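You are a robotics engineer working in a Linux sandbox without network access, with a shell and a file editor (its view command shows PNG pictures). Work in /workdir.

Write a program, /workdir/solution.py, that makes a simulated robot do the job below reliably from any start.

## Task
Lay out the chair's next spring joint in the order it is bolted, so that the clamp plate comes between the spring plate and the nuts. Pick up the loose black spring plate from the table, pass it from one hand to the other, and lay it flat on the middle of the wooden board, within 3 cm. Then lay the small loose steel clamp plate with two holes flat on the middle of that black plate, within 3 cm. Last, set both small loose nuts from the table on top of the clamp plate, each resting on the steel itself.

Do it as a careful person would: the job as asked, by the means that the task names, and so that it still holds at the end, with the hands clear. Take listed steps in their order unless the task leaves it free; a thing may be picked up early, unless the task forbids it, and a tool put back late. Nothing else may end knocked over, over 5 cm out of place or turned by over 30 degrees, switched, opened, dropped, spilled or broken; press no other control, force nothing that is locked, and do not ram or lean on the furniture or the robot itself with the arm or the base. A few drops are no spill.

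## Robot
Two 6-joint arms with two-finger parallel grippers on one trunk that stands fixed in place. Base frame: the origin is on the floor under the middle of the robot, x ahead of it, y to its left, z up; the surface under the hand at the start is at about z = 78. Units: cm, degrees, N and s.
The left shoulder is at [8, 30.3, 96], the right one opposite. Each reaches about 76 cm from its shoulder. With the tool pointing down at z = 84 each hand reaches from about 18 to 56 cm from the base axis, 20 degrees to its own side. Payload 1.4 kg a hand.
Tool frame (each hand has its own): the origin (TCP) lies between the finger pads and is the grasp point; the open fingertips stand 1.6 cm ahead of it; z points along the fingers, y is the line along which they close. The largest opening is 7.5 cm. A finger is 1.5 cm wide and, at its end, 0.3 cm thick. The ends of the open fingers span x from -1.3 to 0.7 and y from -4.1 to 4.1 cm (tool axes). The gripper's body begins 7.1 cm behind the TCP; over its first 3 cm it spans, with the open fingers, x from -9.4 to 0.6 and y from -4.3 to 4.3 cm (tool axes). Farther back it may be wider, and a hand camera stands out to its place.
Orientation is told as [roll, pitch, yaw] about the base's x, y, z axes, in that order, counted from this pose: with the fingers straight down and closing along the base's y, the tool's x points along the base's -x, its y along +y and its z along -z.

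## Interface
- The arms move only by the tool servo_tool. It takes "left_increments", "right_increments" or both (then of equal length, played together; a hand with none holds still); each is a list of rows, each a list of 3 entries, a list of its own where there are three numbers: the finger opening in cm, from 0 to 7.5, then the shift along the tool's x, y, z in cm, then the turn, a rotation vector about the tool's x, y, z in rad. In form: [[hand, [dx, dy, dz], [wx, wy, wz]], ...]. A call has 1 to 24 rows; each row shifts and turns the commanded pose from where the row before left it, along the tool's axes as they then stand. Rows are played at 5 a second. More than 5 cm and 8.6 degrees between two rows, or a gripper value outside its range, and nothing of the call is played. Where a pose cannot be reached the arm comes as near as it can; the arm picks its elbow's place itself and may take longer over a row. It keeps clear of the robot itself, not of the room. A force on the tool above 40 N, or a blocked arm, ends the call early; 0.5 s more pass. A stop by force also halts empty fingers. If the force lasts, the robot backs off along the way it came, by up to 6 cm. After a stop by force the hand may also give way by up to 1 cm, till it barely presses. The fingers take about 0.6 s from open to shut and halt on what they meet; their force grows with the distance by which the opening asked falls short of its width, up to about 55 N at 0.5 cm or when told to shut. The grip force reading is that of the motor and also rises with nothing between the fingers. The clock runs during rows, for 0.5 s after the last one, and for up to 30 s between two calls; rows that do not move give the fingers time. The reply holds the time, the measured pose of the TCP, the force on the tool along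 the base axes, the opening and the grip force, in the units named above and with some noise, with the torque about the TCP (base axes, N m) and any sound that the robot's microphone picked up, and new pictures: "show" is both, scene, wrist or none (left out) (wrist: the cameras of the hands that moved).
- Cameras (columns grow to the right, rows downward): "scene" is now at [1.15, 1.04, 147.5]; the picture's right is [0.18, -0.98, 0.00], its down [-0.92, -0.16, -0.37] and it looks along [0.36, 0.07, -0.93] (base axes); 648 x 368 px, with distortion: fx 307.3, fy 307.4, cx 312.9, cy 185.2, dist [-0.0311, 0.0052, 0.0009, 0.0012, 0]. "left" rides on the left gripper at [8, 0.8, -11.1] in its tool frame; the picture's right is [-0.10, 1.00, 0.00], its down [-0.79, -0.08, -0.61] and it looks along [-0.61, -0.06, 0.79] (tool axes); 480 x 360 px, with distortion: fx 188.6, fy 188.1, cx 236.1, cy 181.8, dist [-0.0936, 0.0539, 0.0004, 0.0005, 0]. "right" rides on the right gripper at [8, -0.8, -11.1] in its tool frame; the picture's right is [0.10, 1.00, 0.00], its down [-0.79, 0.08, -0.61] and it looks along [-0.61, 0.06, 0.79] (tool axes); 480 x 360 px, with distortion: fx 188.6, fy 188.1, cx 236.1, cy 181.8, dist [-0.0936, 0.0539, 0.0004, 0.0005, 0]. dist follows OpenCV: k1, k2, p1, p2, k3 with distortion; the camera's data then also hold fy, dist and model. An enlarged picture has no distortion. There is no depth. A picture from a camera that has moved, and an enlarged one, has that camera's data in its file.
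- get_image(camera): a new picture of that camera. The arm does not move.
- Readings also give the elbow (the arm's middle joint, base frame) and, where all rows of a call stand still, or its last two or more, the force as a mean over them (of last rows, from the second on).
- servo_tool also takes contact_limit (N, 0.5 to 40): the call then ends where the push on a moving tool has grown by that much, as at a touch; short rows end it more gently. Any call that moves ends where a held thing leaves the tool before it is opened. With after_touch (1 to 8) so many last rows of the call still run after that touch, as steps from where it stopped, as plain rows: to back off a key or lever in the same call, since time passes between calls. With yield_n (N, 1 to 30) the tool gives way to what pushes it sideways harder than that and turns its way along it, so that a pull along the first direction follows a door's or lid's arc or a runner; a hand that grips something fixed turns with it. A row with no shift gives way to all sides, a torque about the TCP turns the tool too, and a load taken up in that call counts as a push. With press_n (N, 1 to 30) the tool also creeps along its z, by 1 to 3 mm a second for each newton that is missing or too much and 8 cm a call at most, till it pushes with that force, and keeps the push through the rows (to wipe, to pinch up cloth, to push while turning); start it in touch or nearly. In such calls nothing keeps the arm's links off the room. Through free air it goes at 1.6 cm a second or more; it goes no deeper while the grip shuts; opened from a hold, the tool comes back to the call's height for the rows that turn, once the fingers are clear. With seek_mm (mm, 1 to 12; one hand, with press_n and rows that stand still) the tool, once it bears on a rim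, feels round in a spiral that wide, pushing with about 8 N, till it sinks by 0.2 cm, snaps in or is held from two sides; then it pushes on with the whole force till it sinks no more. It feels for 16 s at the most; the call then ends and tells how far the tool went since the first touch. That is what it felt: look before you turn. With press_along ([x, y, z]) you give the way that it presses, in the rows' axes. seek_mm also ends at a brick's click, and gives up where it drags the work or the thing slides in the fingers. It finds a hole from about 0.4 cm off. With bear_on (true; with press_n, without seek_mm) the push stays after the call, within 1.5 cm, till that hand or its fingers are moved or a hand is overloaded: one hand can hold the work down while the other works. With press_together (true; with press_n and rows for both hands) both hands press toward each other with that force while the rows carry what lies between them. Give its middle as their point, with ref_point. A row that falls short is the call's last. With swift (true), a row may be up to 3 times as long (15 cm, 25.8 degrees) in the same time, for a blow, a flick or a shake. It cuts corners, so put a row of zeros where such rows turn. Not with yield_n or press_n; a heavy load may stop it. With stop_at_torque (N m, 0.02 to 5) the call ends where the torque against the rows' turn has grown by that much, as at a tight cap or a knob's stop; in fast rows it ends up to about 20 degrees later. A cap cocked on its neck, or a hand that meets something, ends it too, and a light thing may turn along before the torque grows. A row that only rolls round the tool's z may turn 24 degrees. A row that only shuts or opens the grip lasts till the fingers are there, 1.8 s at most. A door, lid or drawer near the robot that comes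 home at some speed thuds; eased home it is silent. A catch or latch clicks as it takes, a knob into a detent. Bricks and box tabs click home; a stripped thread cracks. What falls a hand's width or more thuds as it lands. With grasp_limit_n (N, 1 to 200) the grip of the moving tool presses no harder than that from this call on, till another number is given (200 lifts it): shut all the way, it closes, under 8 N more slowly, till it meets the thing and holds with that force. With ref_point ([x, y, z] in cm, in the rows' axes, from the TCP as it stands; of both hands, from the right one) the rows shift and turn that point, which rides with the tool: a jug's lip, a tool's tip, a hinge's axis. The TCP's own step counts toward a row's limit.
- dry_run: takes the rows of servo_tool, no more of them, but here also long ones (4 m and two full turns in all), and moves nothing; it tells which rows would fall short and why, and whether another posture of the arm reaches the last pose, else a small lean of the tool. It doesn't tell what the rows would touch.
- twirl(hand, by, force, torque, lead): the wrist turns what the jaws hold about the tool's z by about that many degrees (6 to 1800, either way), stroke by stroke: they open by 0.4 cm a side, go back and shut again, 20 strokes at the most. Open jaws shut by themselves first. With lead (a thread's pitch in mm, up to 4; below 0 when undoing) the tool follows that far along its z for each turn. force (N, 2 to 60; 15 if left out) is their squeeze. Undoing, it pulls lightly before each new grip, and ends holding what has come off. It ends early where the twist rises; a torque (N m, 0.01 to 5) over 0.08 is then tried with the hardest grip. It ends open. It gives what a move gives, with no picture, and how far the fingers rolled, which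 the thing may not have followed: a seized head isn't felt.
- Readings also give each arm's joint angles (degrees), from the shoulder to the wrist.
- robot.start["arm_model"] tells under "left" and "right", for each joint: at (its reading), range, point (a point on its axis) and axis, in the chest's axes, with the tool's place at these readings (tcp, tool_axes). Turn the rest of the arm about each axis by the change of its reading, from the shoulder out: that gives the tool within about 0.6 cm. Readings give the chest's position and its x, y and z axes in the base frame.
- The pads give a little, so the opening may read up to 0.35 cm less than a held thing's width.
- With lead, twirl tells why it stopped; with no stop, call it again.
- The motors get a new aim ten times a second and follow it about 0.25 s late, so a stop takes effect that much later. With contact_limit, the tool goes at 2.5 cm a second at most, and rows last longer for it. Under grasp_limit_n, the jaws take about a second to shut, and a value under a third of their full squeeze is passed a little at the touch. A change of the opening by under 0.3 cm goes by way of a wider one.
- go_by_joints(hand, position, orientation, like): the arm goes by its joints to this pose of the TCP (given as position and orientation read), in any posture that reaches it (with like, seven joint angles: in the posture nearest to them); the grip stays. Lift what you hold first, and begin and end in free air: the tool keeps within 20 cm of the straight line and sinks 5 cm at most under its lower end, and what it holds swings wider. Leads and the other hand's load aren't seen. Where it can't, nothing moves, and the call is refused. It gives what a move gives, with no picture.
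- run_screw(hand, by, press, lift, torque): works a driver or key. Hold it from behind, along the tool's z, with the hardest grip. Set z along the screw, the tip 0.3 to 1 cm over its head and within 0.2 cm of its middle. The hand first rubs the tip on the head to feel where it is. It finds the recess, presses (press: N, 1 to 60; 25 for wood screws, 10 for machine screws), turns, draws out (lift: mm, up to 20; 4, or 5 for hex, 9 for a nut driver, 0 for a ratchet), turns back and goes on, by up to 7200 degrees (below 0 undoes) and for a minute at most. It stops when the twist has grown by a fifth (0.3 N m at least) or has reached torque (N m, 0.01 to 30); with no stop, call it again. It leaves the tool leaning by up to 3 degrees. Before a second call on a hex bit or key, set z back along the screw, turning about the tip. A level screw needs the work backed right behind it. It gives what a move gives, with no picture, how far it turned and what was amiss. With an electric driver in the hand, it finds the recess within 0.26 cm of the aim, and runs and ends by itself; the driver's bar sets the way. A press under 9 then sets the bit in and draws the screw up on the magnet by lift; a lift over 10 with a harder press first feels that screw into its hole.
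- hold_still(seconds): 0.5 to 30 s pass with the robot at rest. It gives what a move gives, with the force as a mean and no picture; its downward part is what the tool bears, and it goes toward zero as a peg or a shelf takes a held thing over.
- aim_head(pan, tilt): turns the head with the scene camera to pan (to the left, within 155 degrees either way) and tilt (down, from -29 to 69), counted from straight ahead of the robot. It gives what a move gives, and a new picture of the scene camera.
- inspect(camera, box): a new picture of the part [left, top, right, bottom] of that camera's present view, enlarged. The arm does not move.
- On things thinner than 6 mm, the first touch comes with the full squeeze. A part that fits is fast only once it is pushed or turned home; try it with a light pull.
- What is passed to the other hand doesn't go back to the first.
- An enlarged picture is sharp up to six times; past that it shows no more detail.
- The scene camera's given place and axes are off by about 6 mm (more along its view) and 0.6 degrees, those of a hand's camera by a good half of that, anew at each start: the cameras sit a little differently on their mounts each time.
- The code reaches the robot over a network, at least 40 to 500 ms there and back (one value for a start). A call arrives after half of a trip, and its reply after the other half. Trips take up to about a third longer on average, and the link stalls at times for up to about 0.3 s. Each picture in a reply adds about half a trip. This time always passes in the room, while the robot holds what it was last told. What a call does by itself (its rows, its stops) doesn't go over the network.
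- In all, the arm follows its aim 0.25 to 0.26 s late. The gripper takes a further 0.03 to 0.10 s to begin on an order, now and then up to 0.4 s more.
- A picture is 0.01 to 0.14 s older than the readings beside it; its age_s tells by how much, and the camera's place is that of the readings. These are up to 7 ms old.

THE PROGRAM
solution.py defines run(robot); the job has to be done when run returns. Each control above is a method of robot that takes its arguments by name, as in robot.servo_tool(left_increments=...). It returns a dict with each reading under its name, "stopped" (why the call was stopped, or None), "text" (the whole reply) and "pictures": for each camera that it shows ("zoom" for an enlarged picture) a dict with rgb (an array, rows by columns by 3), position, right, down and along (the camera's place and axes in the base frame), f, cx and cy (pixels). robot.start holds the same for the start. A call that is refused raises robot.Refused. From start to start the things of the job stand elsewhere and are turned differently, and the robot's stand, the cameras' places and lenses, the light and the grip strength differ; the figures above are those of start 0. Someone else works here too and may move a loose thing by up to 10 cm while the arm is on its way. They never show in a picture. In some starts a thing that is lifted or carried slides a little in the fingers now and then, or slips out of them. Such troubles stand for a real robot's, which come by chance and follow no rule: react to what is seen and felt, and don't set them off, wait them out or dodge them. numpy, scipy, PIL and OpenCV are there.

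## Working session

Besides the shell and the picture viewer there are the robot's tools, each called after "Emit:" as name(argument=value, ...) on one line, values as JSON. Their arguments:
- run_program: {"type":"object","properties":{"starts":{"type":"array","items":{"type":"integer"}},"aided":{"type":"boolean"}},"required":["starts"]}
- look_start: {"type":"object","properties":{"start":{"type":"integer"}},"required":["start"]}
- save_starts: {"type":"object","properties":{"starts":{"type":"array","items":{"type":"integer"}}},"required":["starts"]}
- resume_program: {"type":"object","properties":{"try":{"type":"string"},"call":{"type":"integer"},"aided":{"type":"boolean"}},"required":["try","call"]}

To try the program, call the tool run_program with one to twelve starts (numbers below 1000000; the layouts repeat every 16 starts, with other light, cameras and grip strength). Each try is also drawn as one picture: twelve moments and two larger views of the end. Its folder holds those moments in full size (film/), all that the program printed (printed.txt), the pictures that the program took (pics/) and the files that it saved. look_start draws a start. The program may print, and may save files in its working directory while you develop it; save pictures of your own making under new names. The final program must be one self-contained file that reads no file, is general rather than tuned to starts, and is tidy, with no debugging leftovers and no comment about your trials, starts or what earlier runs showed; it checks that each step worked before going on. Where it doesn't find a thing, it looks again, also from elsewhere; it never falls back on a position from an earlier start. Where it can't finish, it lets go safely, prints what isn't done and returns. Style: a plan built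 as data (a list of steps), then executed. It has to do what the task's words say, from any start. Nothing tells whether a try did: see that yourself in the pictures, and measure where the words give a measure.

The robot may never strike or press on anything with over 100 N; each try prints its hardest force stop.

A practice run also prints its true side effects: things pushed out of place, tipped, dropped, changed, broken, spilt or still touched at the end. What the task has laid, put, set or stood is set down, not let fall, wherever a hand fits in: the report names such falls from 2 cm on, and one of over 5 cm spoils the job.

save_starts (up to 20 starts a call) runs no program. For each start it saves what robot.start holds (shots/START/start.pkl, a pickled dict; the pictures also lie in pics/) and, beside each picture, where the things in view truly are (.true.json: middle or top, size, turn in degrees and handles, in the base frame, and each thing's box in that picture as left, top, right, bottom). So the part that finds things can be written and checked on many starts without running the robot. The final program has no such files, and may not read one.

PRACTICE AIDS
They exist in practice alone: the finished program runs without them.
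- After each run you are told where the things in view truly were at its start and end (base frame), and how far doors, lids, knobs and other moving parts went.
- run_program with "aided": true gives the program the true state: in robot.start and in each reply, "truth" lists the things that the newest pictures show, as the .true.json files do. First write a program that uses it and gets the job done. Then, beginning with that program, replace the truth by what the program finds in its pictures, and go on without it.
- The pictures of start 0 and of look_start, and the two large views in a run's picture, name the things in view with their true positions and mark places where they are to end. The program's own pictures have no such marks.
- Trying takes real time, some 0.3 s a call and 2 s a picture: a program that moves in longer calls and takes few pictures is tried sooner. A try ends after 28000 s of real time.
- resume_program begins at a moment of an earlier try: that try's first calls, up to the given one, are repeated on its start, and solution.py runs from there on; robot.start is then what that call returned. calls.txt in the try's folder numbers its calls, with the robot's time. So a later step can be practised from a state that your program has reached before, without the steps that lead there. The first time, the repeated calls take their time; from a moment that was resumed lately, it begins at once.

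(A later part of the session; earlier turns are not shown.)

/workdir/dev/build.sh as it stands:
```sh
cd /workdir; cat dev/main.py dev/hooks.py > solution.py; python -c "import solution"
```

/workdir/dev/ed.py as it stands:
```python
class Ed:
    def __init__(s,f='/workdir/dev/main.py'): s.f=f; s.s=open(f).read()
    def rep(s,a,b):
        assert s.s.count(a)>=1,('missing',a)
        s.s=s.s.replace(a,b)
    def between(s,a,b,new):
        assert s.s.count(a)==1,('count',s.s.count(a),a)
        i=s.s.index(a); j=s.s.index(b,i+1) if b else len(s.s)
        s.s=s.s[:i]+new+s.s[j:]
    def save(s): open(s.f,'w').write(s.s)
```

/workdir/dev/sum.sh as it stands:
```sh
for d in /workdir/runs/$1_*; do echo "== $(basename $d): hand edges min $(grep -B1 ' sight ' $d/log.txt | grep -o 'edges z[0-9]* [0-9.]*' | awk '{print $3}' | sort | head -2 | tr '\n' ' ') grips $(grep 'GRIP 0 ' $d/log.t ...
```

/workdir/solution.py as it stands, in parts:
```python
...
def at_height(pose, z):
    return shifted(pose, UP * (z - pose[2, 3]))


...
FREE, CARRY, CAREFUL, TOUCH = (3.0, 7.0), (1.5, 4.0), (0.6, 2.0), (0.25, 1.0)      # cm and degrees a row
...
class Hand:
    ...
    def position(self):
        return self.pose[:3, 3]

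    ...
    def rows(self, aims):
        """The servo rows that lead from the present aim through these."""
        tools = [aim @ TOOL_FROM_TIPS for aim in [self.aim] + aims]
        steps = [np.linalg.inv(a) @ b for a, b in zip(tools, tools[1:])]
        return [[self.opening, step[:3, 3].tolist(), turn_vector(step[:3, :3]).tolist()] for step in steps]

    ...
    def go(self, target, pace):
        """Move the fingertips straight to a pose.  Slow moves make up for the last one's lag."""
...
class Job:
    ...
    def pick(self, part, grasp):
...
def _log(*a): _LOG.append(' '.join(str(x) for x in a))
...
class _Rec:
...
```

Emit:
run_program(starts=[100,101,102,103,104,105,106,107,108,109,110,111], aided=true)

```text
start 100: the program ran to its end; ended at 257 s after 144 calls; force stops 0; side effects: none; picture: runs/012_start100/film.png
truly, at the start (base frame, cm): new spring plate middle [46.5, -32.1, 78.3], turned 0.0 degrees; backing board top [50.0, 4.0, 79.8], turned -90.0 degrees; loose clamp plate middle [41.1, 17.9, 78.2], turned 0.0 degrees
truly, at the end (base frame, cm): new spring plate middle [50.3, 3.8, 80.1], turned 120.0 degrees; backing board top [50.0, 4.0, 79.8], turned -90.0 degrees; loose clamp plate middle [50.4, 3.5, 80.6], turned 44.0 degrees; upper rear outer nut middle [50.0, 4.2, 81.1], turned -107.0 degrees; upper rear inner nut middle [50.9, 2.7, 81.1], turned -108.0 degrees
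truly, parts that move: release button of the drill battery slides from 0 (shut) to 2 (open) mm: -0 at the start, -0 to -0 on the way, -0 at the end; drill chuck turns from 0 (shut) to 360 (open) degrees: -0 at the start, -0 to -0 on the way, -0 at the end; drill trigger slides from 0 (shut) to 8 (open) mm: -0 at the start, -0 to -0 on the way, -0 at the end; drill direction switch slides from -4 (shut) to 4 (open) mm: -3.5 at the start, -3.5 to -3.5 on the way, -3.5 at the end
pass the spring plate over and lay it on the board
lay the clamp plate on the spring plate
set the first nut on the clamp plate
set the second nut on the clamp plate

start 101: the program ran to its end; ended at 236 s after 138 calls; force stops 0; side effects: none; picture: runs/012_start101/film.png
truly, at the start (base frame, cm): new spring plate middle [42.5, -28.9, 78.3], turned 0.0 degrees; backing board top [45.0, 9.0, 79.8], turned -90.0 degrees; loose clamp plate middle [36.6, 21.5, 78.2], turned 0.0 degrees
truly, at the end (base frame, cm): new spring plate middle [45.1, 8.9, 80.1], turned 120.0 degrees; backing board top [45.0, 9.0, 79.8], turned -90.0 degrees; loose clamp plate middle [45.4, 8.6, 80.6], turned 45.0 degrees; upper rear outer nut middle [44.7, 9.1, 81.1], turned -106.0 degrees; upper rear inner nut middle [46.4, 7.5, 81.1], turned -107.0 degrees
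truly, parts that move: release button of the drill battery slides from 0 (shut) to 2 (open) mm: -0 at the start, -0 to -0 on the way, -0 at the end; drill trigger slides from 0 (shut) to 8 (open) mm: -0 at the start, -0 to -0 on the way, -0 at the end; drill chuck turns from 0 (shut) to 360 (open) degrees: -0 at the start, -0 to -0 on the way, -0 at the end; drill direction switch slides from -4 (shut) to 4 (open) mm: -3.5 at the start, -3.5 to -3.5 on the way, -3.5 at the end
pass the spring plate over and lay it on the board
lay the clamp plate on the spring plate
set the first nut on the clamp plate
set the second nut on the clamp plate

start 102: the program ran to its end; ended at 240 s after 139 calls; force stops 0; side effects: none; picture: runs/012_start102/film.png
truly, at the start (base frame, cm): new spring plate middle [37.7, -17.8, 78.3], turned 0.0 degrees; backing board top [40.0, 4.0, 79.8], turned -90.0 degrees; loose clamp plate middle [32.2, 21.9, 78.2], turned 0.0 degrees; combination spanner middle [67.0, -9.2, 78.3], turned -172.0 degrees
truly, at the end (base frame, cm): new spring plate middle [40.3, 3.9, 80.1], turned 105.0 degrees; backing board top [40.0, 4.0, 79.8], turned -90.0 degrees; loose clamp plate middle [40.2, 3.8, 80.6], turned 30.0 degrees; upper rear outer nut middle [39.9, 4.5, 81.1], turned -121.0 degrees; upper rear inner nut middle [41.2, 2.2, 81.1], turned -122.0 degrees; combination spanner middle [59.5, 65.0, 78.3], turned -78.0 degrees
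truly, parts that move: drill trigger slides from 0 (shut) to 8 (open) mm: -0 at the start, -0 to -0 on the way, -0 at the end; drill direction switch slides from -4 (shut) to 4 (open) mm: -3.5 at the start, -3.5 to -3.5 on the way, -3.5 at the end; release button of the drill battery slides from 0 (shut) to 2 (open) mm: -0 at the start, -0 to -0 on the way, -0 at the end; drill chuck turns from 0 (shut) to 360 (open) degrees: -0 at the start, -0 to -0 on the way, -0 at the end
pass the spring plate over and lay it on the board
lay the clamp plate on the spring plate
set the first nut on the clamp plate
set the second nut on the clamp plate

start 103: the program ran to its end; ended at 255 s after 145 calls; force stops 0; side effects: none; picture: runs/012_start103/film.png
truly, at the start (base frame, cm): new spring plate middle [46.5, -20.4, 78.3], turned 0.0 degrees; backing board top [50.0, -1.0, 79.8], turned -90.0 degrees; loose clamp plate middle [41.1, 15.8, 78.2], turned 0.0 degrees
truly, at the end (base frame, cm): new spring plate middle [50.2, -1.0, 80.1], turned 105.0 degrees; backing board top [50.0, -1.0, 79.8], turned -90.0 degrees; loose clamp plate middle [50.4, -1.4, 80.6], turned 45.0 degrees; upper rear outer nut middle [49.5, -0.6, 81.1], turned -106.0 degrees; upper rear inner nut middle [50.7, -1.8, 81.1], turned -109.0 degrees
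truly, parts that move: release button of the drill battery slides from 0 (shut) to 2 (open) mm: -0 at the start, -0 to -0 on the way, -0 at the end; drill trigger slides from 0 (shut) to 8 (open) mm: -0 at the start, -0 to -0 on the way, -0 at the end; drill chuck turns from 0 (shut) to 360 (open) degrees: -0 at the start, -0 to -0 on the way, -0 at the end; drill direction switch slides from -4 (shut) to 4 (open) mm: -3.5 at the start, -3.5 to -3.5 on the way, -3.5 at the end
pass the spring plate over and lay it on the board
lay the clamp plate on the spring plate
set the first nut on the clamp plate
set the second nut on the clamp plate

start 104: the program ran to its end; ended at 276 s after 134 calls; force stops 0; side effects: none; picture: runs/012_start104/film.png
truly, at the start (base frame, cm): new spring plate middle [38.4, -23.5, 78.3], turned 0.0 degrees; backing board top [40.0, 4.0, 79.8], turned -90.0 degrees; loose clamp plate middle [32.8, 21.8, 78.2], turned 0.0 degrees; combination spanner middle [67.0, -9.2, 78.3], turned -172.0 degrees; drill battery middle [66.4, -16.9, 80.8], turned 87.0 degrees
truly, at the end (base frame, cm): new spring plate middle [40.4, 4.0, 80.1], turned 105.0 degrees; backing board top [40.0, 4.0, 79.8], turned -90.0 degrees; loose clamp plate middle [40.1, 3.7, 80.6], turned 45.0 degrees; upper rear outer nut middle [39.0, 4.8, 81.1], turned -106.0 degrees; upper rear inner nut middle [40.4, 3.3, 81.1], turned -105.0 degrees; combination spanner middle [59.5, 65.0, 78.3], turned -78.0 degrees
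truly, parts that move: drill trigger slides from 0 (shut) to 8 (open) mm: -0 at the start, -0 to -0 on the way, -0 at the end; drill direction switch slides from -4 (shut) to 4 (open) mm: -3.5 at the start, -3.5 to -3.5 on the way, -3.5 at the end; release button of the drill battery slides from 0 (shut) to 2 (open) mm: -0 at the start, -0 to -0 on the way, -0 at the end; drill chuck turns from 0 (shut) to 360 (open) degrees: -0 at the start, -0 to -0 on the way, -0 at the end
pass the spring plate over and lay it on the board
lay the clamp plate on the spring plate
set the first nut on the clamp plate
set the second nut on the clamp plate

start 105: the program ran to its end; ended at 231 s after 139 calls; force stops 0; side effects: none; picture: runs/012_start105/film.png
truly, at the start (base frame, cm): new spring plate middle [41.2, -41.9, 78.3], turned 0.0 degrees; backing board top [45.0, -1.0, 79.8], turned -90.0 degrees; loose clamp plate middle [36.4, 15.1, 78.2], turned 0.0 degrees
truly, at the end (base frame, cm): new spring plate middle [44.9, -0.7, 80.1], turned 104.0 degrees; backing board top [45.0, -1.0, 79.8], turned -90.0 degrees; loose clamp plate middle [44.9, -0.9, 80.6], turned 29.0 degrees; upper rear outer nut middle [44.3, 0.1, 81.1], turned -122.0 degrees; upper rear inner nut middle [45.8, -2.2, 81.1], turned -122.0 degrees
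truly, parts that move: release button of the drill battery slides from 0 (shut) to 2 (open) mm: -0 at the start, -0 to -0 on the way, -0 at the end; drill trigger slides from 0 (shut) to 8 (open) mm: -0 at the start, -0 to -0 on the way, -0 at the end; drill chuck turns from 0 (shut) to 360 (open) degrees: -0 at the start, -0 to -0 on the way, -0 at the end; drill direction switch slides from -4 (shut) to 4 (open) mm: -3.5 at the start, -3.5 to -3.5 on the way, -3.5 at the end
pass the spring plate over and lay it on the board
lay the clamp plate on the spring plate
set the first nut on the clamp plate
set the second nut on the clamp plate

start 106: the program ran to its end; ended at 280 s after 142 calls; force stops 0; side effects: none; picture: runs/012_start106/film.png
truly, at the start (base frame, cm): new spring plate middle [43.7, -19.7, 78.3], turned 0.0 degrees; backing board top [45.0, -1.0, 79.8], turned -90.0 degrees; loose clamp plate middle [38.0, 13.0, 78.2], turned 0.0 degrees
truly, at the end (base frame, cm): new spring plate middle [45.1, -0.5, 80.1], turned 104.0 degrees; backing board top [45.0, -1.0, 79.8], turned -90.0 degrees; loose clamp plate middle [45.5, -1.1, 80.6], turned 29.0 degrees; upper rear outer nut middle [44.9, -0.3, 81.1], turned -121.0 degrees; upper rear inner nut middle [46.5, -2.7, 81.1], turned -121.0 degrees
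truly, parts that move: drill direction switch slides from -4 (shut) to 4 (open) mm: -3.5 at the start, -3.5 to -3.5 on the way, -3.5 at the end; release button of the drill battery slides from 0 (shut) to 2 (open) mm: -0 at the start, -0 to -0 on the way, -0 at the end; drill trigger slides from 0 (shut) to 8 (open) mm: -0 at the start, -0 to -0 on the way, -0 at the end; drill chuck turns from 0 (shut) to 360 (open) degrees: -0 at the start, -0 to -0 on the way, -0 at the end
pass the spring plate over and lay it on the board
lay the clamp plate on the spring plate
set the first nut on the clamp plate
set the second nut on the clamp plate

start 107: the program ran to its end; ended at 261 s after 149 calls; force stops 0; side effects: none; picture: runs/012_start107/film.png
truly, at the start (base frame, cm): new spring plate middle [42.1, -30.2, 78.3], turned 0.0 degrees; backing board top [45.0, 4.0, 79.8], turned -90.0 degrees; loose clamp plate middle [36.5, 16.7, 78.2], turned 0.0 degrees; combination spanner middle [72.0, -9.2, 78.3], turned -172.0 degrees; drill battery middle [71.4, -16.9, 80.8], turned 87.0 degrees
truly, at the end (base frame, cm): new spring plate middle [45.5, 3.6, 80.1], turned 120.0 degrees; backing board top [45.0, 4.0, 79.8], turned -90.0 degrees; loose clamp plate middle [45.7, 3.2, 80.6], turned 44.0 degrees; upper rear outer nut middle [45.0, 3.9, 81.1], turned -107.0 degrees; upper rear inner nut middle [46.6, 2.2, 81.1], turned -107.0 degrees
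truly, parts that move: release button of the drill battery slides from 0 (shut) to 2 (open) mm: -0 at the start, -0 to -0 on the way, -0 at the end; drill chuck turns from 0 (shut) to 360 (open) degrees: -0 at the start, -0 to -0 on the way, -0 at the end; drill trigger slides from 0 (shut) to 8 (open) mm: -0 at the start, -0 to -0 on the way, -0 at the end; drill direction switch slides from -4 (shut) to 4 (open) mm: -3.5 at the start, -3.5 to -3.5 on the way, -3.5 at the end
pass the spring plate over and lay it on the board
lay the clamp plate on the spring plate
set the first nut on the clamp plate
  setback: the nut is not where it was
set the first nut on the clamp plate
set the second nut on the clamp plate

start 108: the program ran to its end; ended at 232 s after 142 calls; force stops 0; side effects: none; picture: runs/012_start108/film.png
truly, at the start (base frame, cm): new spring plate middle [45.8, -31.6, 78.3], turned 0.0 degrees; backing board top [50.0, 4.0, 79.8], turned -90.0 degrees; loose clamp plate middle [41.4, 18.3, 78.2], turned 0.0 degrees
truly, at the end (base frame, cm): new spring plate middle [49.9, 4.0, 80.1], turned 120.0 degrees; backing board top [50.0, 4.0, 79.8], turned -90.0 degrees; loose clamp plate middle [50.0, 3.9, 80.6], turned 44.0 degrees; upper rear outer nut middle [49.3, 4.5, 81.1], turned -107.0 degrees; upper rear inner nut middle [50.8, 2.9, 81.1], turned -106.0 degrees
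truly, parts that move: release button of the drill battery slides from 0 (shut) to 2 (open) mm: -0 at the start, -0 to -0 on the way, -0 at the end; drill trigger slides from 0 (shut) to 8 (open) mm: -0 at the start, -0 to -0 on the way, -0 at the end; drill chuck turns from 0 (shut) to 360 (open) degrees: -0 at the start, -0 to -0 on the way, -0 at the end; drill direction switch slides from -4 (shut) to 4 (open) mm: -3.5 at the start, -3.5 to -3.5 on the way, -3.5 at the end
pass the spring plate over and lay it on the board
lay the clamp plate on the spring plate
set the first nut on the clamp plate
set the second nut on the clamp plate

start 109: the program ran to its end; ended at 286 s after 145 calls; force stops 0; side effects: none; picture: runs/012_start109/film.png
truly, at the start (base frame, cm): new spring plate middle [41.1, -23.7, 78.3], turned 0.0 degrees; backing board top [45.0, -1.0, 79.8], turned -90.0 degrees; loose clamp plate middle [37.0, 13.3, 78.2], turned 0.0 degrees
truly, at the end (base frame, cm): new spring plate middle [45.1, -0.8, 80.1], turned 103.0 degrees; backing board top [45.0, -1.0, 79.8], turned -90.0 degrees; loose clamp plate middle [45.4, -1.1, 80.6], turned 28.0 degrees; upper rear outer nut middle [45.0, -0.1, 81.1], turned -122.0 degrees; upper rear inner nut middle [46.2, -2.2, 81.1], turned -122.0 degrees
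truly, parts that move: release button of the drill battery slides from 0 (shut) to 2 (open) mm: -0 at the start, -0 to -0 on the way, -0 at the end; drill trigger slides from 0 (shut) to 8 (open) mm: -0 at the start, -0 to -0 on the way, -0 at the end; drill chuck turns from 0 (shut) to 360 (open) degrees: -0 at the start, -0 to -0 on the way, -0 at the end; drill direction switch slides from -4 (shut) to 4 (open) mm: -3.5 at the start, -3.5 to -3.5 on the way, -3.5 at the end
pass the spring plate over and lay it on the board
lay the clamp plate on the spring plate
set the first nut on the clamp plate
set the second nut on the clamp plate

start 110: the program ran to its end; ended at 227 s after 142 calls; force stops 0; side effects: none; picture: runs/012_start110/film.png
truly, at the start (base frame, cm): new spring plate middle [36.6, -40.1, 78.3], turned 0.0 degrees; backing board top [40.0, -1.0, 79.8], turned -90.0 degrees; loose clamp plate middle [32.5, 16.8, 78.2], turned 0.0 degrees; drill battery middle [66.4, -21.9, 80.8], turned 87.0 degrees; combination spanner middle [67.0, -14.2, 78.3], turned -172.0 degrees
truly, at the end (base frame, cm): new spring plate middle [40.3, -1.1, 80.1], turned 105.0 degrees; backing board top [40.0, -1.0, 79.8], turned -90.0 degrees; loose clamp plate middle [40.3, -1.5, 80.6], turned 29.0 degrees; upper rear outer nut middle [39.9, -0.7, 81.1], turned -122.0 degrees; upper rear inner nut middle [41.4, -2.9, 81.1], turned -121.0 degrees; combination spanner middle [59.5, 60.0, 78.3], turned -78.0 degrees
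truly, parts that move: drill trigger slides from 0 (shut) to 8 (open) mm: -0 at the start, -0 to -0 on the way, -0 at the end; release button of the drill battery slides from 0 (shut) to 2 (open) mm: -0 at the start, -0 to -0 on the way, -0 at the end; drill chuck turns from 0 (shut) to 360 (open) degrees: -0 at the start, -0 to -0 on the way, -0 at the end; drill direction switch slides from -4 (shut) to 4 (open) mm: -3.5 at the start, -3.5 to -3.5 on the way, -3.5 at the end
pass the spring plate over and lay it on the board
lay the clamp plate on the spring plate
set the first nut on the clamp plate
set the second nut on the clamp plate

start 111: the program ran to its end; ended at 261 s after 156 calls; force stops 0; side effects: none; picture: runs/012_start111/film.png
truly, at the start (base frame, cm): new spring plate middle [43.3, -27.5, 78.3], turned 0.0 degrees; backing board top [45.0, 4.0, 79.8], turned -90.0 degrees; loose clamp plate middle [37.8, 19.9, 78.2], turned 0.0 degrees; combination spanner middle [72.0, -9.2, 78.3], turned -172.0 degrees; drill battery middle [71.4, -16.9, 80.8], turned 87.0 degrees
truly, at the end (base frame, cm): new spring plate middle [42.1, -5.7, 80.1], turned 105.0 degrees; backing board top [41.8, -5.3, 79.8], turned -90.0 degrees; loose clamp plate middle [41.8, -6.0, 80.6], turned 15.0 degrees; upper rear outer nut middle [41.4, -4.7, 81.1], turned -138.0 degrees; upper rear inner nut middle [42.1, -7.1, 81.1], turned -137.0 degrees
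truly, parts that move: drill trigger slides from 0 (shut) to 8 (open) mm: -0 at the start, -0 to -0 on the way, -0 at the end; release button of the drill battery slides from 0 (shut) to 2 (open) mm: -0 at the start, -0 to -0 on the way, -0 at the end; drill direction switch slides from -4 (shut) to 4 (open) mm: -3.5 at the start, -3.5 to -3.5 on the way, -3.5 at the end
pass the spring plate over and lay it on the board
lay the clamp plate on the spring plate
set the first nut on the clamp plate
set the second nut on the clamp plate
```

```bash
cd /workdir && cp dev/main.py dev/main_v012.py; sh dev/sum.sh 012
```

```text
== 012_start100: hand edges min 0.49 0.59  grips r5.79 l5.8 l2.26 l1.02 l0.98 
== 012_start101: hand edges min 0.51 0.53  grips r5.82 l5.82 l2.28 l0.98 l1.0 
== 012_start102: hand edges min 0.57 0.57  grips r5.79 l5.8 l2.28 l1.01 l0.98 
== 012_start103: hand edges min 0.51 0.59  grips r5.81 l5.82 l2.26 l1.01 l1.01 
    z5 r FINGERS False 0.18 [-7.49 -0.71 12.66]
== 012_start104: hand edges min 0.54 0.55  grips r5.82 l5.82 l2.27 l0.99 l0.98 
== 012_start105: hand edges min 0.55 0.56  grips r5.79 l5.83 l2.26 l0.99 l0.99 
== 012_start106: hand edges min 0.53 0.57  grips r5.78 l5.84 l2.25 l0.98 l0.98 
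== 012_start107: hand edges min 0.48 0.55  grips r5.79 l5.83 l2.29 l1.0 l1.01 
>>>   setback: the nut is not where it was
== 012_start108: hand edges min 0.57 0.60  grips r5.79 l5.84 l2.28 l1.0 l1.03 
    z5 r FINGERS False 0.176 [-7.37 -0.93 12.6 ]
== 012_start109: hand edges min 0.51 0.56  grips r5.79 l5.84 l2.25 l1.03 l0.98 
    z5 r FINGERS False 0.183 [-7.49 -0.92 12.64]
== 012_start110: hand edges min 0.57 0.62  grips r5.76 l5.85 l2.27 l1.0 l1.01 
== 012_start111: hand edges min 0.48 0.50  grips r5.78 l5.84 l2.3 l1.0 l1.02 
```

Emit:
run_program(starts=[208,209,210,211,212,213,214,215])

```text
start 208: the program ran to its end; ended at 226 s after 137 calls; force stops 0; side effects: none; picture: runs/013_start208/film.png
truly, at the start (base frame, cm): new spring plate middle [36.9, -15.1, 78.3], turned 0.0 degrees; backing board top [40.0, 9.0, 79.8], turned -90.0 degrees; loose clamp plate middle [31.3, 21.2, 78.2], turned 0.0 degrees; swivel rocker chair middle [75.0, 34.1, 106.3], turned -114.0 degrees; combination spanner middle [67.0, -4.2, 78.3], turned -172.0 degrees; release button of the drill battery middle [67.0, -7.1, 80.7], slid to -0.0 (shut 0.0, open 0.2); drill battery middle [66.4, -11.9, 80.8], turned 87.0 degrees; combination spanner middle [59.5, 70.0, 78.3], turned -78.0 degrees
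truly, at the end (base frame, cm): new spring plate middle [40.1, 8.8, 80.1], turned 119.0 degrees; backing board top [40.0, 9.0, 79.8], turned -90.0 degrees; loose clamp plate middle [40.3, 8.1, 80.6], turned 42.0 degrees; upper rear outer nut middle [40.2, 8.7, 81.1], turned -108.0 degrees; upper rear inner nut middle [42.1, 6.7, 81.1], turned -108.0 degrees
truly, parts that move: release button of the drill battery slides from 0 (shut) to 2 (open) mm: -0 at the start, -0 to -0 on the way, -0 at the end; drill trigger slides from 0 (shut) to 8 (open) mm: -0 at the start, -0 to -0 on the way, -0 at the end; drill direction switch slides from -4 (shut) to 4 (open) mm: -3.5 at the start, -3.5 to -3.5 on the way, -3.5 at the end; drill chuck turns from 0 (shut) to 360 (open) degrees: -0 at the start, -0 to -0 on the way, -0 at the end
pass the spring plate over and lay it on the board
lay the clamp plate on the spring plate
set the first nut on the clamp plate
set the second nut on the clamp plate

start 209: the program ran to its end; ended at 221 s after 141 calls; force stops 0; side effects: none; picture: runs/013_start209/film.png
truly, at the start (base frame, cm): new spring plate middle [35.7, -25.7, 78.3], turned 0.0 degrees; backing board top [40.0, 4.0, 79.8], turned -90.0 degrees; loose clamp plate middle [33.5, 21.0, 78.2], turned 0.0 degrees; swivel rocker chair middle [75.0, 29.1, 106.3], turned -114.0 degrees; combination spanner middle [67.0, -9.2, 78.3], turned -172.0 degrees; release button of the drill battery middle [67.0, -12.1, 80.7], slid to -0.0 (shut 0.0, open 0.2); drill battery middle [66.4, -16.9, 80.8], turned 87.0 degrees
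truly, at the end (base frame, cm): new spring plate middle [40.0, 4.1, 80.1], turned 104.0 degrees; backing board top [40.0, 4.0, 79.8], turned -90.0 degrees; loose clamp plate middle [40.2, 3.9, 80.6], turned 28.0 degrees; upper rear outer nut middle [40.0, 4.6, 81.1], turned -122.0 degrees; upper rear inner nut middle [41.0, 2.5, 81.1], turned -122.0 degrees; combination spanner middle [59.5, 65.0, 78.3], turned -78.0 degrees
truly, parts that move: release button of the drill battery slides from 0 (shut) to 2 (open) mm: -0 at the start, -0 to -0 on the way, -0 at the end; drill trigger slides from 0 (shut) to 8 (open) mm: -0 at the start, -0 to -0 on the way, -0 at the end; drill chuck turns from 0 (shut) to 360 (open) degrees: -0 at the start, -0 to -0 on the way, -0 at the end; drill direction switch slides from -4 (shut) to 4 (open) mm: -3.5 at the start, -3.5 to -3.5 on the way, -3.5 at the end
pass the spring plate over and lay it on the board
lay the clamp plate on the spring plate
set the first nut on the clamp plate
set the second nut on the clamp plate

start 210: the program ran to its end; ended at 308 s after 151 calls; force stops 0; side effects: none; picture: runs/013_start210/film.png
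truly, at the start (base frame, cm): new spring plate middle [48.1, -37.3, 78.3], turned 0.0 degrees; backing board top [50.0, 4.0, 79.8], turned -90.0 degrees; loose clamp plate middle [43.0, 18.0, 78.2], turned 0.0 degrees
truly, at the end (base frame, cm): new spring plate middle [50.1, 3.6, 80.1], turned 120.0 degrees; backing board top [50.0, 4.0, 79.8], turned -90.0 degrees; loose clamp plate middle [50.4, 3.8, 80.6], turned 42.0 degrees; upper rear outer nut middle [49.1, 4.4, 81.1], turned -101.0 degrees; upper rear inner nut middle [50.9, 3.1, 81.1], turned -108.0 degrees
truly, parts that move: drill trigger slides from 0 (shut) to 8 (open) mm: -0 at the start, -0 to -0 on the way, -0 at the end; release button of the drill battery slides from 0 (shut) to 2 (open) mm: -0 at the start, -0 to -0 on the way, -0 at the end; drill chuck turns from 0 (shut) to 360 (open) degrees: -0 at the start, -0 to -0 on the way, -0 at the end; drill direction switch slides from -4 (shut) to 4 (open) mm: -3.5 at the start, -3.5 to -3.5 on the way, -3.5 at the end
pass the spring plate over and lay it on the board
lay the clamp plate on the spring plate
set the first nut on the clamp plate
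set the second nut on the clamp plate
  setback: the nut is not where it was
set the second nut on the clamp plate

start 211: the program ran to its end; ended at 229 s after 139 calls; force stops 0; side effects: none; picture: runs/013_start211/film.png
truly, at the start (base frame, cm): new spring plate middle [42.0, -36.4, 78.3], turned 0.0 degrees; backing board top [45.0, 4.0, 79.8], turned -90.0 degrees; loose clamp plate middle [37.0, 20.5, 78.2], turned 0.0 degrees
truly, at the end (base frame, cm): new spring plate middle [45.2, 3.8, 80.1], turned 120.0 degrees; backing board top [45.0, 4.0, 79.8], turned -90.0 degrees; loose clamp plate middle [45.2, 3.5, 80.6], turned 43.0 degrees; upper rear outer nut middle [44.5, 4.3, 81.1], turned -106.0 degrees; upper rear inner nut middle [46.0, 2.9, 81.1], turned -107.0 degrees
truly, parts that move: release button of the drill battery slides from 0 (shut) to 2 (open) mm: -0 at the start, -0 to -0 on the way, -0 at the end; drill chuck turns from 0 (shut) to 360 (open) degrees: -0 at the start, -0 to -0 on the way, -0 at the end; drill trigger slides from 0 (shut) to 8 (open) mm: -0 at the start, -0 to -0 on the way, -0 at the end; drill direction switch slides from -4 (shut) to 4 (open) mm: -3.5 at the start, -3.5 to -3.5 on the way, -3.5 at the end
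pass the spring plate over and lay it on the board
lay the clamp plate on the spring plate
set the first nut on the clamp plate
set the second nut on the clamp plate

start 212: the program ran to its end; ended at 223 s after 140 calls; force stops 0; side effects: none; picture: runs/013_start212/film.png
truly, at the start (base frame, cm): new spring plate middle [46.5, -32.1, 78.3], turned 0.0 degrees; backing board top [50.0, 4.0, 79.8], turned -90.0 degrees; loose clamp plate middle [41.1, 17.9, 78.2], turned 0.0 degrees
truly, at the end (base frame, cm): new spring plate middle [50.3, 3.6, 80.1], turned 119.0 degrees; backing board top [50.0, 4.0, 79.8], turned -90.0 degrees; loose clamp plate middle [50.4, 3.4, 80.6], turned 44.0 degrees; upper rear outer nut middle [49.5, 4.3, 81.1], turned -106.0 degrees; upper rear inner nut middle [51.3, 2.6, 81.1], turned -106.0 degrees
truly, parts that move: release button of the drill battery slides from 0 (shut) to 2 (open) mm: -0 at the start, -0 to -0 on the way, -0 at the end; drill chuck turns from 0 (shut) to 360 (open) degrees: -0 at the start, -0 to -0 on the way, -0 at the end; drill trigger slides from 0 (shut) to 8 (open) mm: -0 at the start, -0 to -0 on the way, -0 at the end; drill direction switch slides from -4 (shut) to 4 (open) mm: -3.5 at the start, -3.5 to -3.5 on the way, -3.5 at the end
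pass the spring plate over and lay it on the board
lay the clamp plate on the spring plate
set the first nut on the clamp plate
set the second nut on the clamp plate

start 213: the program ran to its end; ended at 225 s after 144 calls; force stops 0; side effects: none; picture: runs/013_start213/film.png
truly, at the start (base frame, cm): new spring plate middle [42.5, -28.9, 78.3], turned 0.0 degrees; backing board top [45.0, 9.0, 79.8], turned -90.0 degrees; loose clamp plate middle [36.6, 21.5, 78.2], turned 0.0 degrees; drill battery middle [71.4, -11.9, 80.8], turned 87.0 degrees; combination spanner middle [72.0, -4.2, 78.3], turned -172.0 degrees
truly, at the end (base frame, cm): new spring plate middle [46.3, 7.8, 80.1], turned 119.0 degrees; backing board top [45.0, 9.0, 79.8], turned -90.0 degrees; loose clamp plate middle [46.8, 7.7, 80.6], turned 45.0 degrees; upper rear outer nut middle [45.7, 8.4, 81.1], turned -105.0 degrees; upper rear inner nut middle [47.2, 7.1, 81.1], turned -106.0 degrees
truly, parts that move: release button of the drill battery slides from 0 (shut) to 2 (open) mm: -0 at the start, -0 to -0 on the way, -0 at the end; drill trigger slides from 0 (shut) to 8 (open) mm: -0 at the start, -0 to -0 on the way, -0 at the end; drill chuck turns from 0 (shut) to 360 (open) degrees: -0 at the start, -0 to -0 on the way, -0 at the end; drill direction switch slides from -4 (shut) to 4 (open) mm: -3.5 at the start, -3.5 to -3.5 on the way, -3.5 at the end
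pass the spring plate over and lay it on the board
lay the clamp plate on the spring plate
set the first nut on the clamp plate
set the second nut on the clamp plate

start 214: the program ran to its end; ended at 220 s after 137 calls; force stops 0; side effects: none; picture: runs/013_start214/film.png
truly, at the start (base frame, cm): new spring plate middle [37.7, -17.8, 78.3], turned 0.0 degrees; backing board top [40.0, 4.0, 79.8], turned -90.0 degrees; loose clamp plate middle [32.2, 21.9, 78.2], turned 0.0 degrees; combination spanner middle [67.0, -9.2, 78.3], turned -172.0 degrees; drill battery middle [66.4, -16.9, 80.8], turned 87.0 degrees
truly, at the end (base frame, cm): new spring plate middle [40.2, 4.0, 80.1], turned 120.0 degrees; backing board top [40.0, 4.0, 79.8], turned -90.0 degrees; loose clamp plate middle [40.3, 3.6, 80.6], turned 30.0 degrees; upper rear outer nut middle [39.5, 4.7, 81.1], turned -120.0 degrees; upper rear inner nut middle [41.0, 2.8, 81.1], turned -120.0 degrees; combination spanner middle [59.5, 65.0, 78.3], turned -78.0 degrees
truly, parts that move: drill trigger slides from 0 (shut) to 8 (open) mm: -0 at the start, -0 to -0 on the way, -0 at the end; drill direction switch slides from -4 (shut) to 4 (open) mm: -3.5 at the start, -3.5 to -3.5 on the way, -3.5 at the end; release button of the drill battery slides from 0 (shut) to 2 (open) mm: -0 at the start, -0 to -0 on the way, -0 at the end; drill chuck turns from 0 (shut) to 360 (open) degrees: -0 at the start, -0 to -0 on the way, -0 at the end
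pass the spring plate over and lay it on the board
lay the clamp plate on the spring plate
set the first nut on the clamp plate
set the second nut on the clamp plate

start 215: the program ran to its end; ended at 265 s after 139 calls; force stops 0; side effects: none; picture: runs/013_start215/film.png
truly, at the start (base frame, cm): new spring plate middle [46.5, -20.4, 78.3], turned 0.0 degrees; backing board top [50.0, -1.0, 79.8], turned -90.0 degrees; loose clamp plate middle [41.1, 15.8, 78.2], turned 0.0 degrees
truly, at the end (base frame, cm): new spring plate middle [50.4, -1.0, 80.1], turned 105.0 degrees; backing board top [50.0, -1.0, 79.8], turned -90.0 degrees; loose clamp plate middle [50.6, -1.3, 80.6], turned 44.0 degrees; upper rear outer nut middle [49.5, -0.6, 81.1], turned -107.0 degrees; upper rear inner nut middle [51.0, -1.9, 81.1], turned -106.0 degrees
truly, parts that move: release button of the drill battery slides from 0 (shut) to 2 (open) mm: -0 at the start, -0 to -0 on the way, -0 at the end; drill chuck turns from 0 (shut) to 360 (open) degrees: -0 at the start, -0 to -0 on the way, -0 at the end; drill trigger slides from 0 (shut) to 8 (open) mm: -0 at the start, -0 to -0 on the way, -0 at the end; drill direction switch slides from -4 (shut) to 4 (open) mm: -3.5 at the start, -3.5 to -3.5 on the way, -3.5 at the end
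pass the spring plate over and lay it on the board
lay the clamp plate on the spring plate
set the first nut on the clamp plate
set the second nut on the clamp plate
```

```bash
cd /workdir; sh dev/sum.sh 013 | grep -v "^=="; sed -n '/first nut/,/second nut/p' runs/013_start208/log.txt | grep -v "edges" | cut -c1-190; sed -n '/l GRIP 0 w 5/,/clamp plate on/p' runs/013_start213/log.txt | cut -c1-190
```

```text
>>>   setback: the nut is not where it was
>>> set the first nut on the clamp plate
  GRASP left 0 30 0.15
  #79 t149.8 l go [39.83 28.06 83.6 ][ -0. -30. -30.] err [-0.08  0.22 -0.01] lag [ 0.08 -0.22  0.01] F [-0.9, 0.3, 0.7] w 2.67 mx 40.8
    z32 l look [39.53 27.1  83.74][ -1.6 -31.5 -29. ] off [-0.02 -0.88 -0.67] [-1.6  2.3  0.5]
    sight nut[40.01 28.09 78.28][  0.   0. -30.]
  #82 t152.4 l go [39.88 28.16 80.4 ][ -0. -30. -30.] err [ 0.33 -0.5   0.26] lag [-0.25  0.28 -0.25] F [0.5, -0.7, 2.8] w 2.67 mx 41.3
    z34 l look [40.22 27.46 80.71][ -0.6 -30.5 -30.2] off [-0.01 -1.09 -0.62] [-1.8  2.4  0.2]
    sight nut[39.96 28.09 78.28][  0.   0. -30.]
  #85 t154.5 l go [39.83 28.16 79.2 ][ -0. -30. -30.] err [-0.01  0.08 -0.  ] lag [-0.24  0.2  -0.25] F [-1.0, -1.1, 1.9] w 2.67 mx 40.9
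    z36 l look [39.86 28.18 79.22][  0.1 -30.3 -30.1] off [ 0.02 -1.14 -0.61] [-1.8  2.3  0.3]
    sight nut[39.96 28.09 78.28][  0.   0. -30.]
  #88 t157.1 l go [39.83 28.16 77.85][ -0. -30. -30.] err [-0.1   0.05  0.16] lag [-0.14  0.15 -0.41] F [-1.5, -0.2, 3.5] w 2.67 mx 40.8
  #89 l GRIP 0 w 0.99 N 53.8 [39.72 28.18 77.99][ -0.1 -30.4 -30. ]
  #90 t160.7 l go [39.72 28.18 82.9 ][ -0.1 -30.4 -30. ] err [-0.38 -0.17 -0.57] lag [0.38 0.17 0.57] F [0.0, 0.3, -1.0] w 0.99 mx 40.9
  GRASP left 180 30 0.15
  #92 t163.6 l go [39.48 14.5  82.52][  0. -30. -46.] err [-0.27  0.02 -0.26] lag [ 0.27 -0.02  0.26] F [-2.8, 1.4, 0.4] w 0.99 mx 41.1
    z38 l look [39.19 15.56 82.21][  0.9 -28.7 -46.6] off [ 0.01 -0.1  -0.66] [-0.2  2.7  0.5]
  #94 t165.7 l go [39.54  8.5  82.6 ][  0. -30. -46.] err [-0.51 -0.08 -0.11] lag [0.51 0.08 0.11] F [-2.9, 1.7, 0.4] w 0.99 mx 40.4
    z39 l look [39.19  8.76 82.36][  0.3 -29.6 -46.5] off [ 0.17  0.23 -0.8 ] [0.5 2.4 0.6]
    sight clamp plate[40.31  7.75 80.6 ][  0.   0. 134.]
  #96 t167.3 l go [39.44  8.65 81.8 ][  0. -30. -46.] err [-0.    0.09  0.12] lag [ 0.52 -0.01 -0.01] F [-3.8, 1.4, 0.4] w 0.99 mx 40.8
    z40 l look [39.32  8.58 81.89][  0.1 -29.6 -46.4] off [ 0.04  0.07 -0.82] [0.5 2.4 0.4]
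    sight clamp plate[40.31  7.75 80.6 ][  0.   0. 134.]
  #98 t169.4 l go [39.44  8.65 80.92][  0. -30. -46.] err [ 0.36 -0.18  0.3 ] lag [ 0.16  0.17 -0.31] F [-1.7, 0.4, 2.2] w 0.99 mx 41.0
  #99 t170.6 l go [39.8   8.48 80.92][  0. -30. -46.] err [ 0.19 -0.11  0.13] lag [-0.04  0.27 -0.44] F [0.8, -1.0, 2.0] w 0.99 mx 41.0
  #100 l GRIP 2.3 w 2.26 N 0.1 [39.99  8.39 80.94][  0.4 -30.6 -46.4]
  #101 t173.4 l go [39.99  8.39 82.9 ][  0.4 -30.6 -46.4] err [-0.45  0.09 -0.65] lag [ 0.45 -0.09  0.65] F [0.0, 0.1, -2.3] w 2.26 mx 40.9
  #102 t177.2 l go [24. 47. 94.][  0. -10.   0.] err [-0.11 -0.36 -0.19] lag [0.11 0.36 0.19] F [-0.8, -2.2, -2.0] w 2.26 mx 30.8
SURVEY z45 0.1 board[40.17  8.21 78.9 ][ 0.   0.  90.2] spring plate[40.19  7.98 80.1 ][  0.   -0.  119.3] clamp plate[40.41  7.6  80.6 ][  0.   0. 134.] nut[44.92 23.06 78.28][  0.   0. -30
>>> set the second nut on the clamp plate
  #37 l GRIP 0 w 5.82 N 51.5 [40.78 12.25 81.25][ -0.6 -42.5 -90.5]
  #38 r GRIP 7.5 w 7.49 N 0.0 [40.62  5.65 81.31][  1.8 -37.4  87.8]
  #39 t65.3 r go [40.43  0.66 83.31][  1.8 -37.4  87.8] err [-0.01  0.51 -0.36] lag [0.19 0.04 0.56] F [6.6, 2.4, -1.9] w 7.49 mx 47.3
  #40 t69.7 r go [ 24. -47.  94.][  0. -10.   0.] err [-0.16  0.29 -0.15] lag [ 0.16 -0.29  0.15] F [-1.9, 1.9, -1.6] w 7.49 mx 30.7
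  GRASP left 210 40 4.2986920918679585
  #42 t72.1 l go [43.31 12.28 82.6 ][  0.  -40.  -59.6] err [-0.39  0.25 -0.75] lag [ 0.39 -0.25  0.75] F [4.4, -0.4, 0.1] w 5.82 mx 44.8
    z14 l look [42.82 12.63 81.85][ -1.2 -38.6 -58.6] off [ 0.44  0.21 -0.08] [ 0.9 -0.6  1. ]
      fit 0.85 board[45.43  8.77 78.9 ][-0.  -0.  90.4]
    sight board[45.43  8.77 78.9 ][-0.  -0.  90.4]
  #44 t73.5 l go [43.26 12.48 80.8 ][  0.  -40.  -59.6] err [ 0.07 -0.08  0.72] lag [ 0.32 -0.18  0.03] F [-0.7, 1.5, 1.5] w 5.82 mx 44.8
    z15 l look [43.33 12.4  81.54][ -0.3 -39.4 -59.2] off [ 0.44  0.2  -0.06] [ 0.9 -0.5  1. ]
      fit 0.84 board[45.43  8.78 78.9 ][-0.  -0.  90.4]
    sight board[45.43  8.78 78.9 ][-0.  -0.  90.4]
  #46 t75.8 l go [43.26 12.49 79.8 ][ -0.  -40.  -59.6] err [ 0.56 -0.2   0.58] lag [-0.24  0.02 -0.55] F [0.3, 0.4, 3.1] w 5.82 mx 44.8
  #47 t77.2 l go [43.82 12.29 79.8 ][ -0.  -40.  -59.6] err [ 0.33 -0.12  0.49] lag [-0.57  0.14 -1.03] F [-5.8, 0.9, 4.3] w 5.82 mx 44.8
  #48 t78.3 l go [44.15 12.17 79.8 ][ -0.  -40.  -59.6] err [ 0.19 -0.37  0.51] lag [-0.76  0.52 -1.2 ] F [-3.6, 1.8, 6.7] w 5.82 mx 44.8
  #49 l GRIP 7.1 w 7.09 N 0.0 [44.37 11.81 80.38][  1.4 -42.1 -60.8]
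  #50 t81.7 l go [44.37 11.81 82.9 ][  1.4 -42.1 -60.8] err [-0.27  0.11 -0.61] lag [ 0.27 -0.11  0.61] F [-0.9, 1.0, -1.5] w 7.09 mx 44.8
  #51 t85.4 l go [24. 47. 94.][  0. -10.   0.] err [ 0.07 -0.28 -0.03] lag [-0.07  0.28  0.03] F [-1.7, -2.7, -1.2] w 7.09 mx 30.9
      edges z19 0.91 clamp plate[36.85 21.27 78.2 ][ 0.  0. 91.]
      edges z19 0.89 clamp plate[36.88 21.26 78.2 ][ 0.  0. 90.]
      edges z19 0.40 clamp plate[43.97 11.78 80.6 ][ 0.  0. 29.]
      edges z20 0.80 nut[45.28 28.82 78.28][  0.   0. -30.]
      edges z20 0.67 nut[50.32 23.82 78.28][  0.   0. -30.]
SURVEY z20 0.33 board[45.48  8.57 78.9 ][-0.  -0.  90.3] spring plate[46.72  7.49 80.1 ][  0.    0.  119.8] clamp plate[36.85 21.27 78.2 ][ 0.  0. 91.] nut[45.28 28.82 78.28][  0.   0. -30.]
>>> lay the clamp plate on the spring plate
```

```bash
cd /workdir && cat > /tmp/e1.py <<'E'
import sys; sys.path.insert(0,'/workdir/dev')
from ed import Ed
e=Ed()
e.between("        hand.go(at_height(target, level), TOUCH)\n","    def pick(",'''        hand.go(at_height(target, level + 0.5), TOUCH)
        for _ in range(3):
            before = hand.position[2]
            hand.go(at_height(target, level), TOUCH)
            if not level + 0.25 < hand.position[2] < before - 0.05:      # it is there, or it rests on something
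                break

''')
e.save()
E
python /tmp/e1.py; cat > dev/inject.py <<'E'


# ======== development only: drop held things on purpose to exercise the recovery
import random as _rnd
_R=_rnd.SystemRandom()
_DROPS={_R.choice(['spring-right','spring-left']):1,'clamp':1,'nut':2}
_inner=_Rec.__getattr__
def _outer(s,n):
    f=_inner(s,n)
    if n!='servo_tool': return f
    def g(**k):
        (key,rows),=k.items(); name=key.split('_')[0]
        last=next((r for m,_,r in _REC[::-1] if m=='servo_tool' and isinstance(r,dict)),None)
        w=last[name+'_gripper_width'] if last else 0
        what='spring-'+name if w>5 else 'clamp' if w>2 else 'nut' if w>.5 else None
        way=sum(np.linalg.norm(r[1]) for r in rows)
        if rows[0][0]==0 and _DROPS.get(what) and way>1.5 and _R.random()<(.6 if w>5 else .45):
            _DROPS[what]-=1; cut=_R.randint(1,len(rows))
            z=[0,0,0]; r=f(**{key:rows[:cut]+[[min(w+1.2,7.5)]+list(x[1:]) for x in (rows[cut:cut+1]+[[0,z,z]]*2)]+[[0,z,z]]*3})
            _log('   !! INJECTED DROP',what,r[name+'_position'])
            r['stopped']=_REC[-1][2]['stopped']='injected drop'
            return r
        return f(**k)
    return g
import sys as _sys
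if 'sol' not in _sys.modules: _Rec.__getattr__=_outer
E
sh dev/build.sh; cat dev/inject.py >> solution.py
```

```text
(no output)
```

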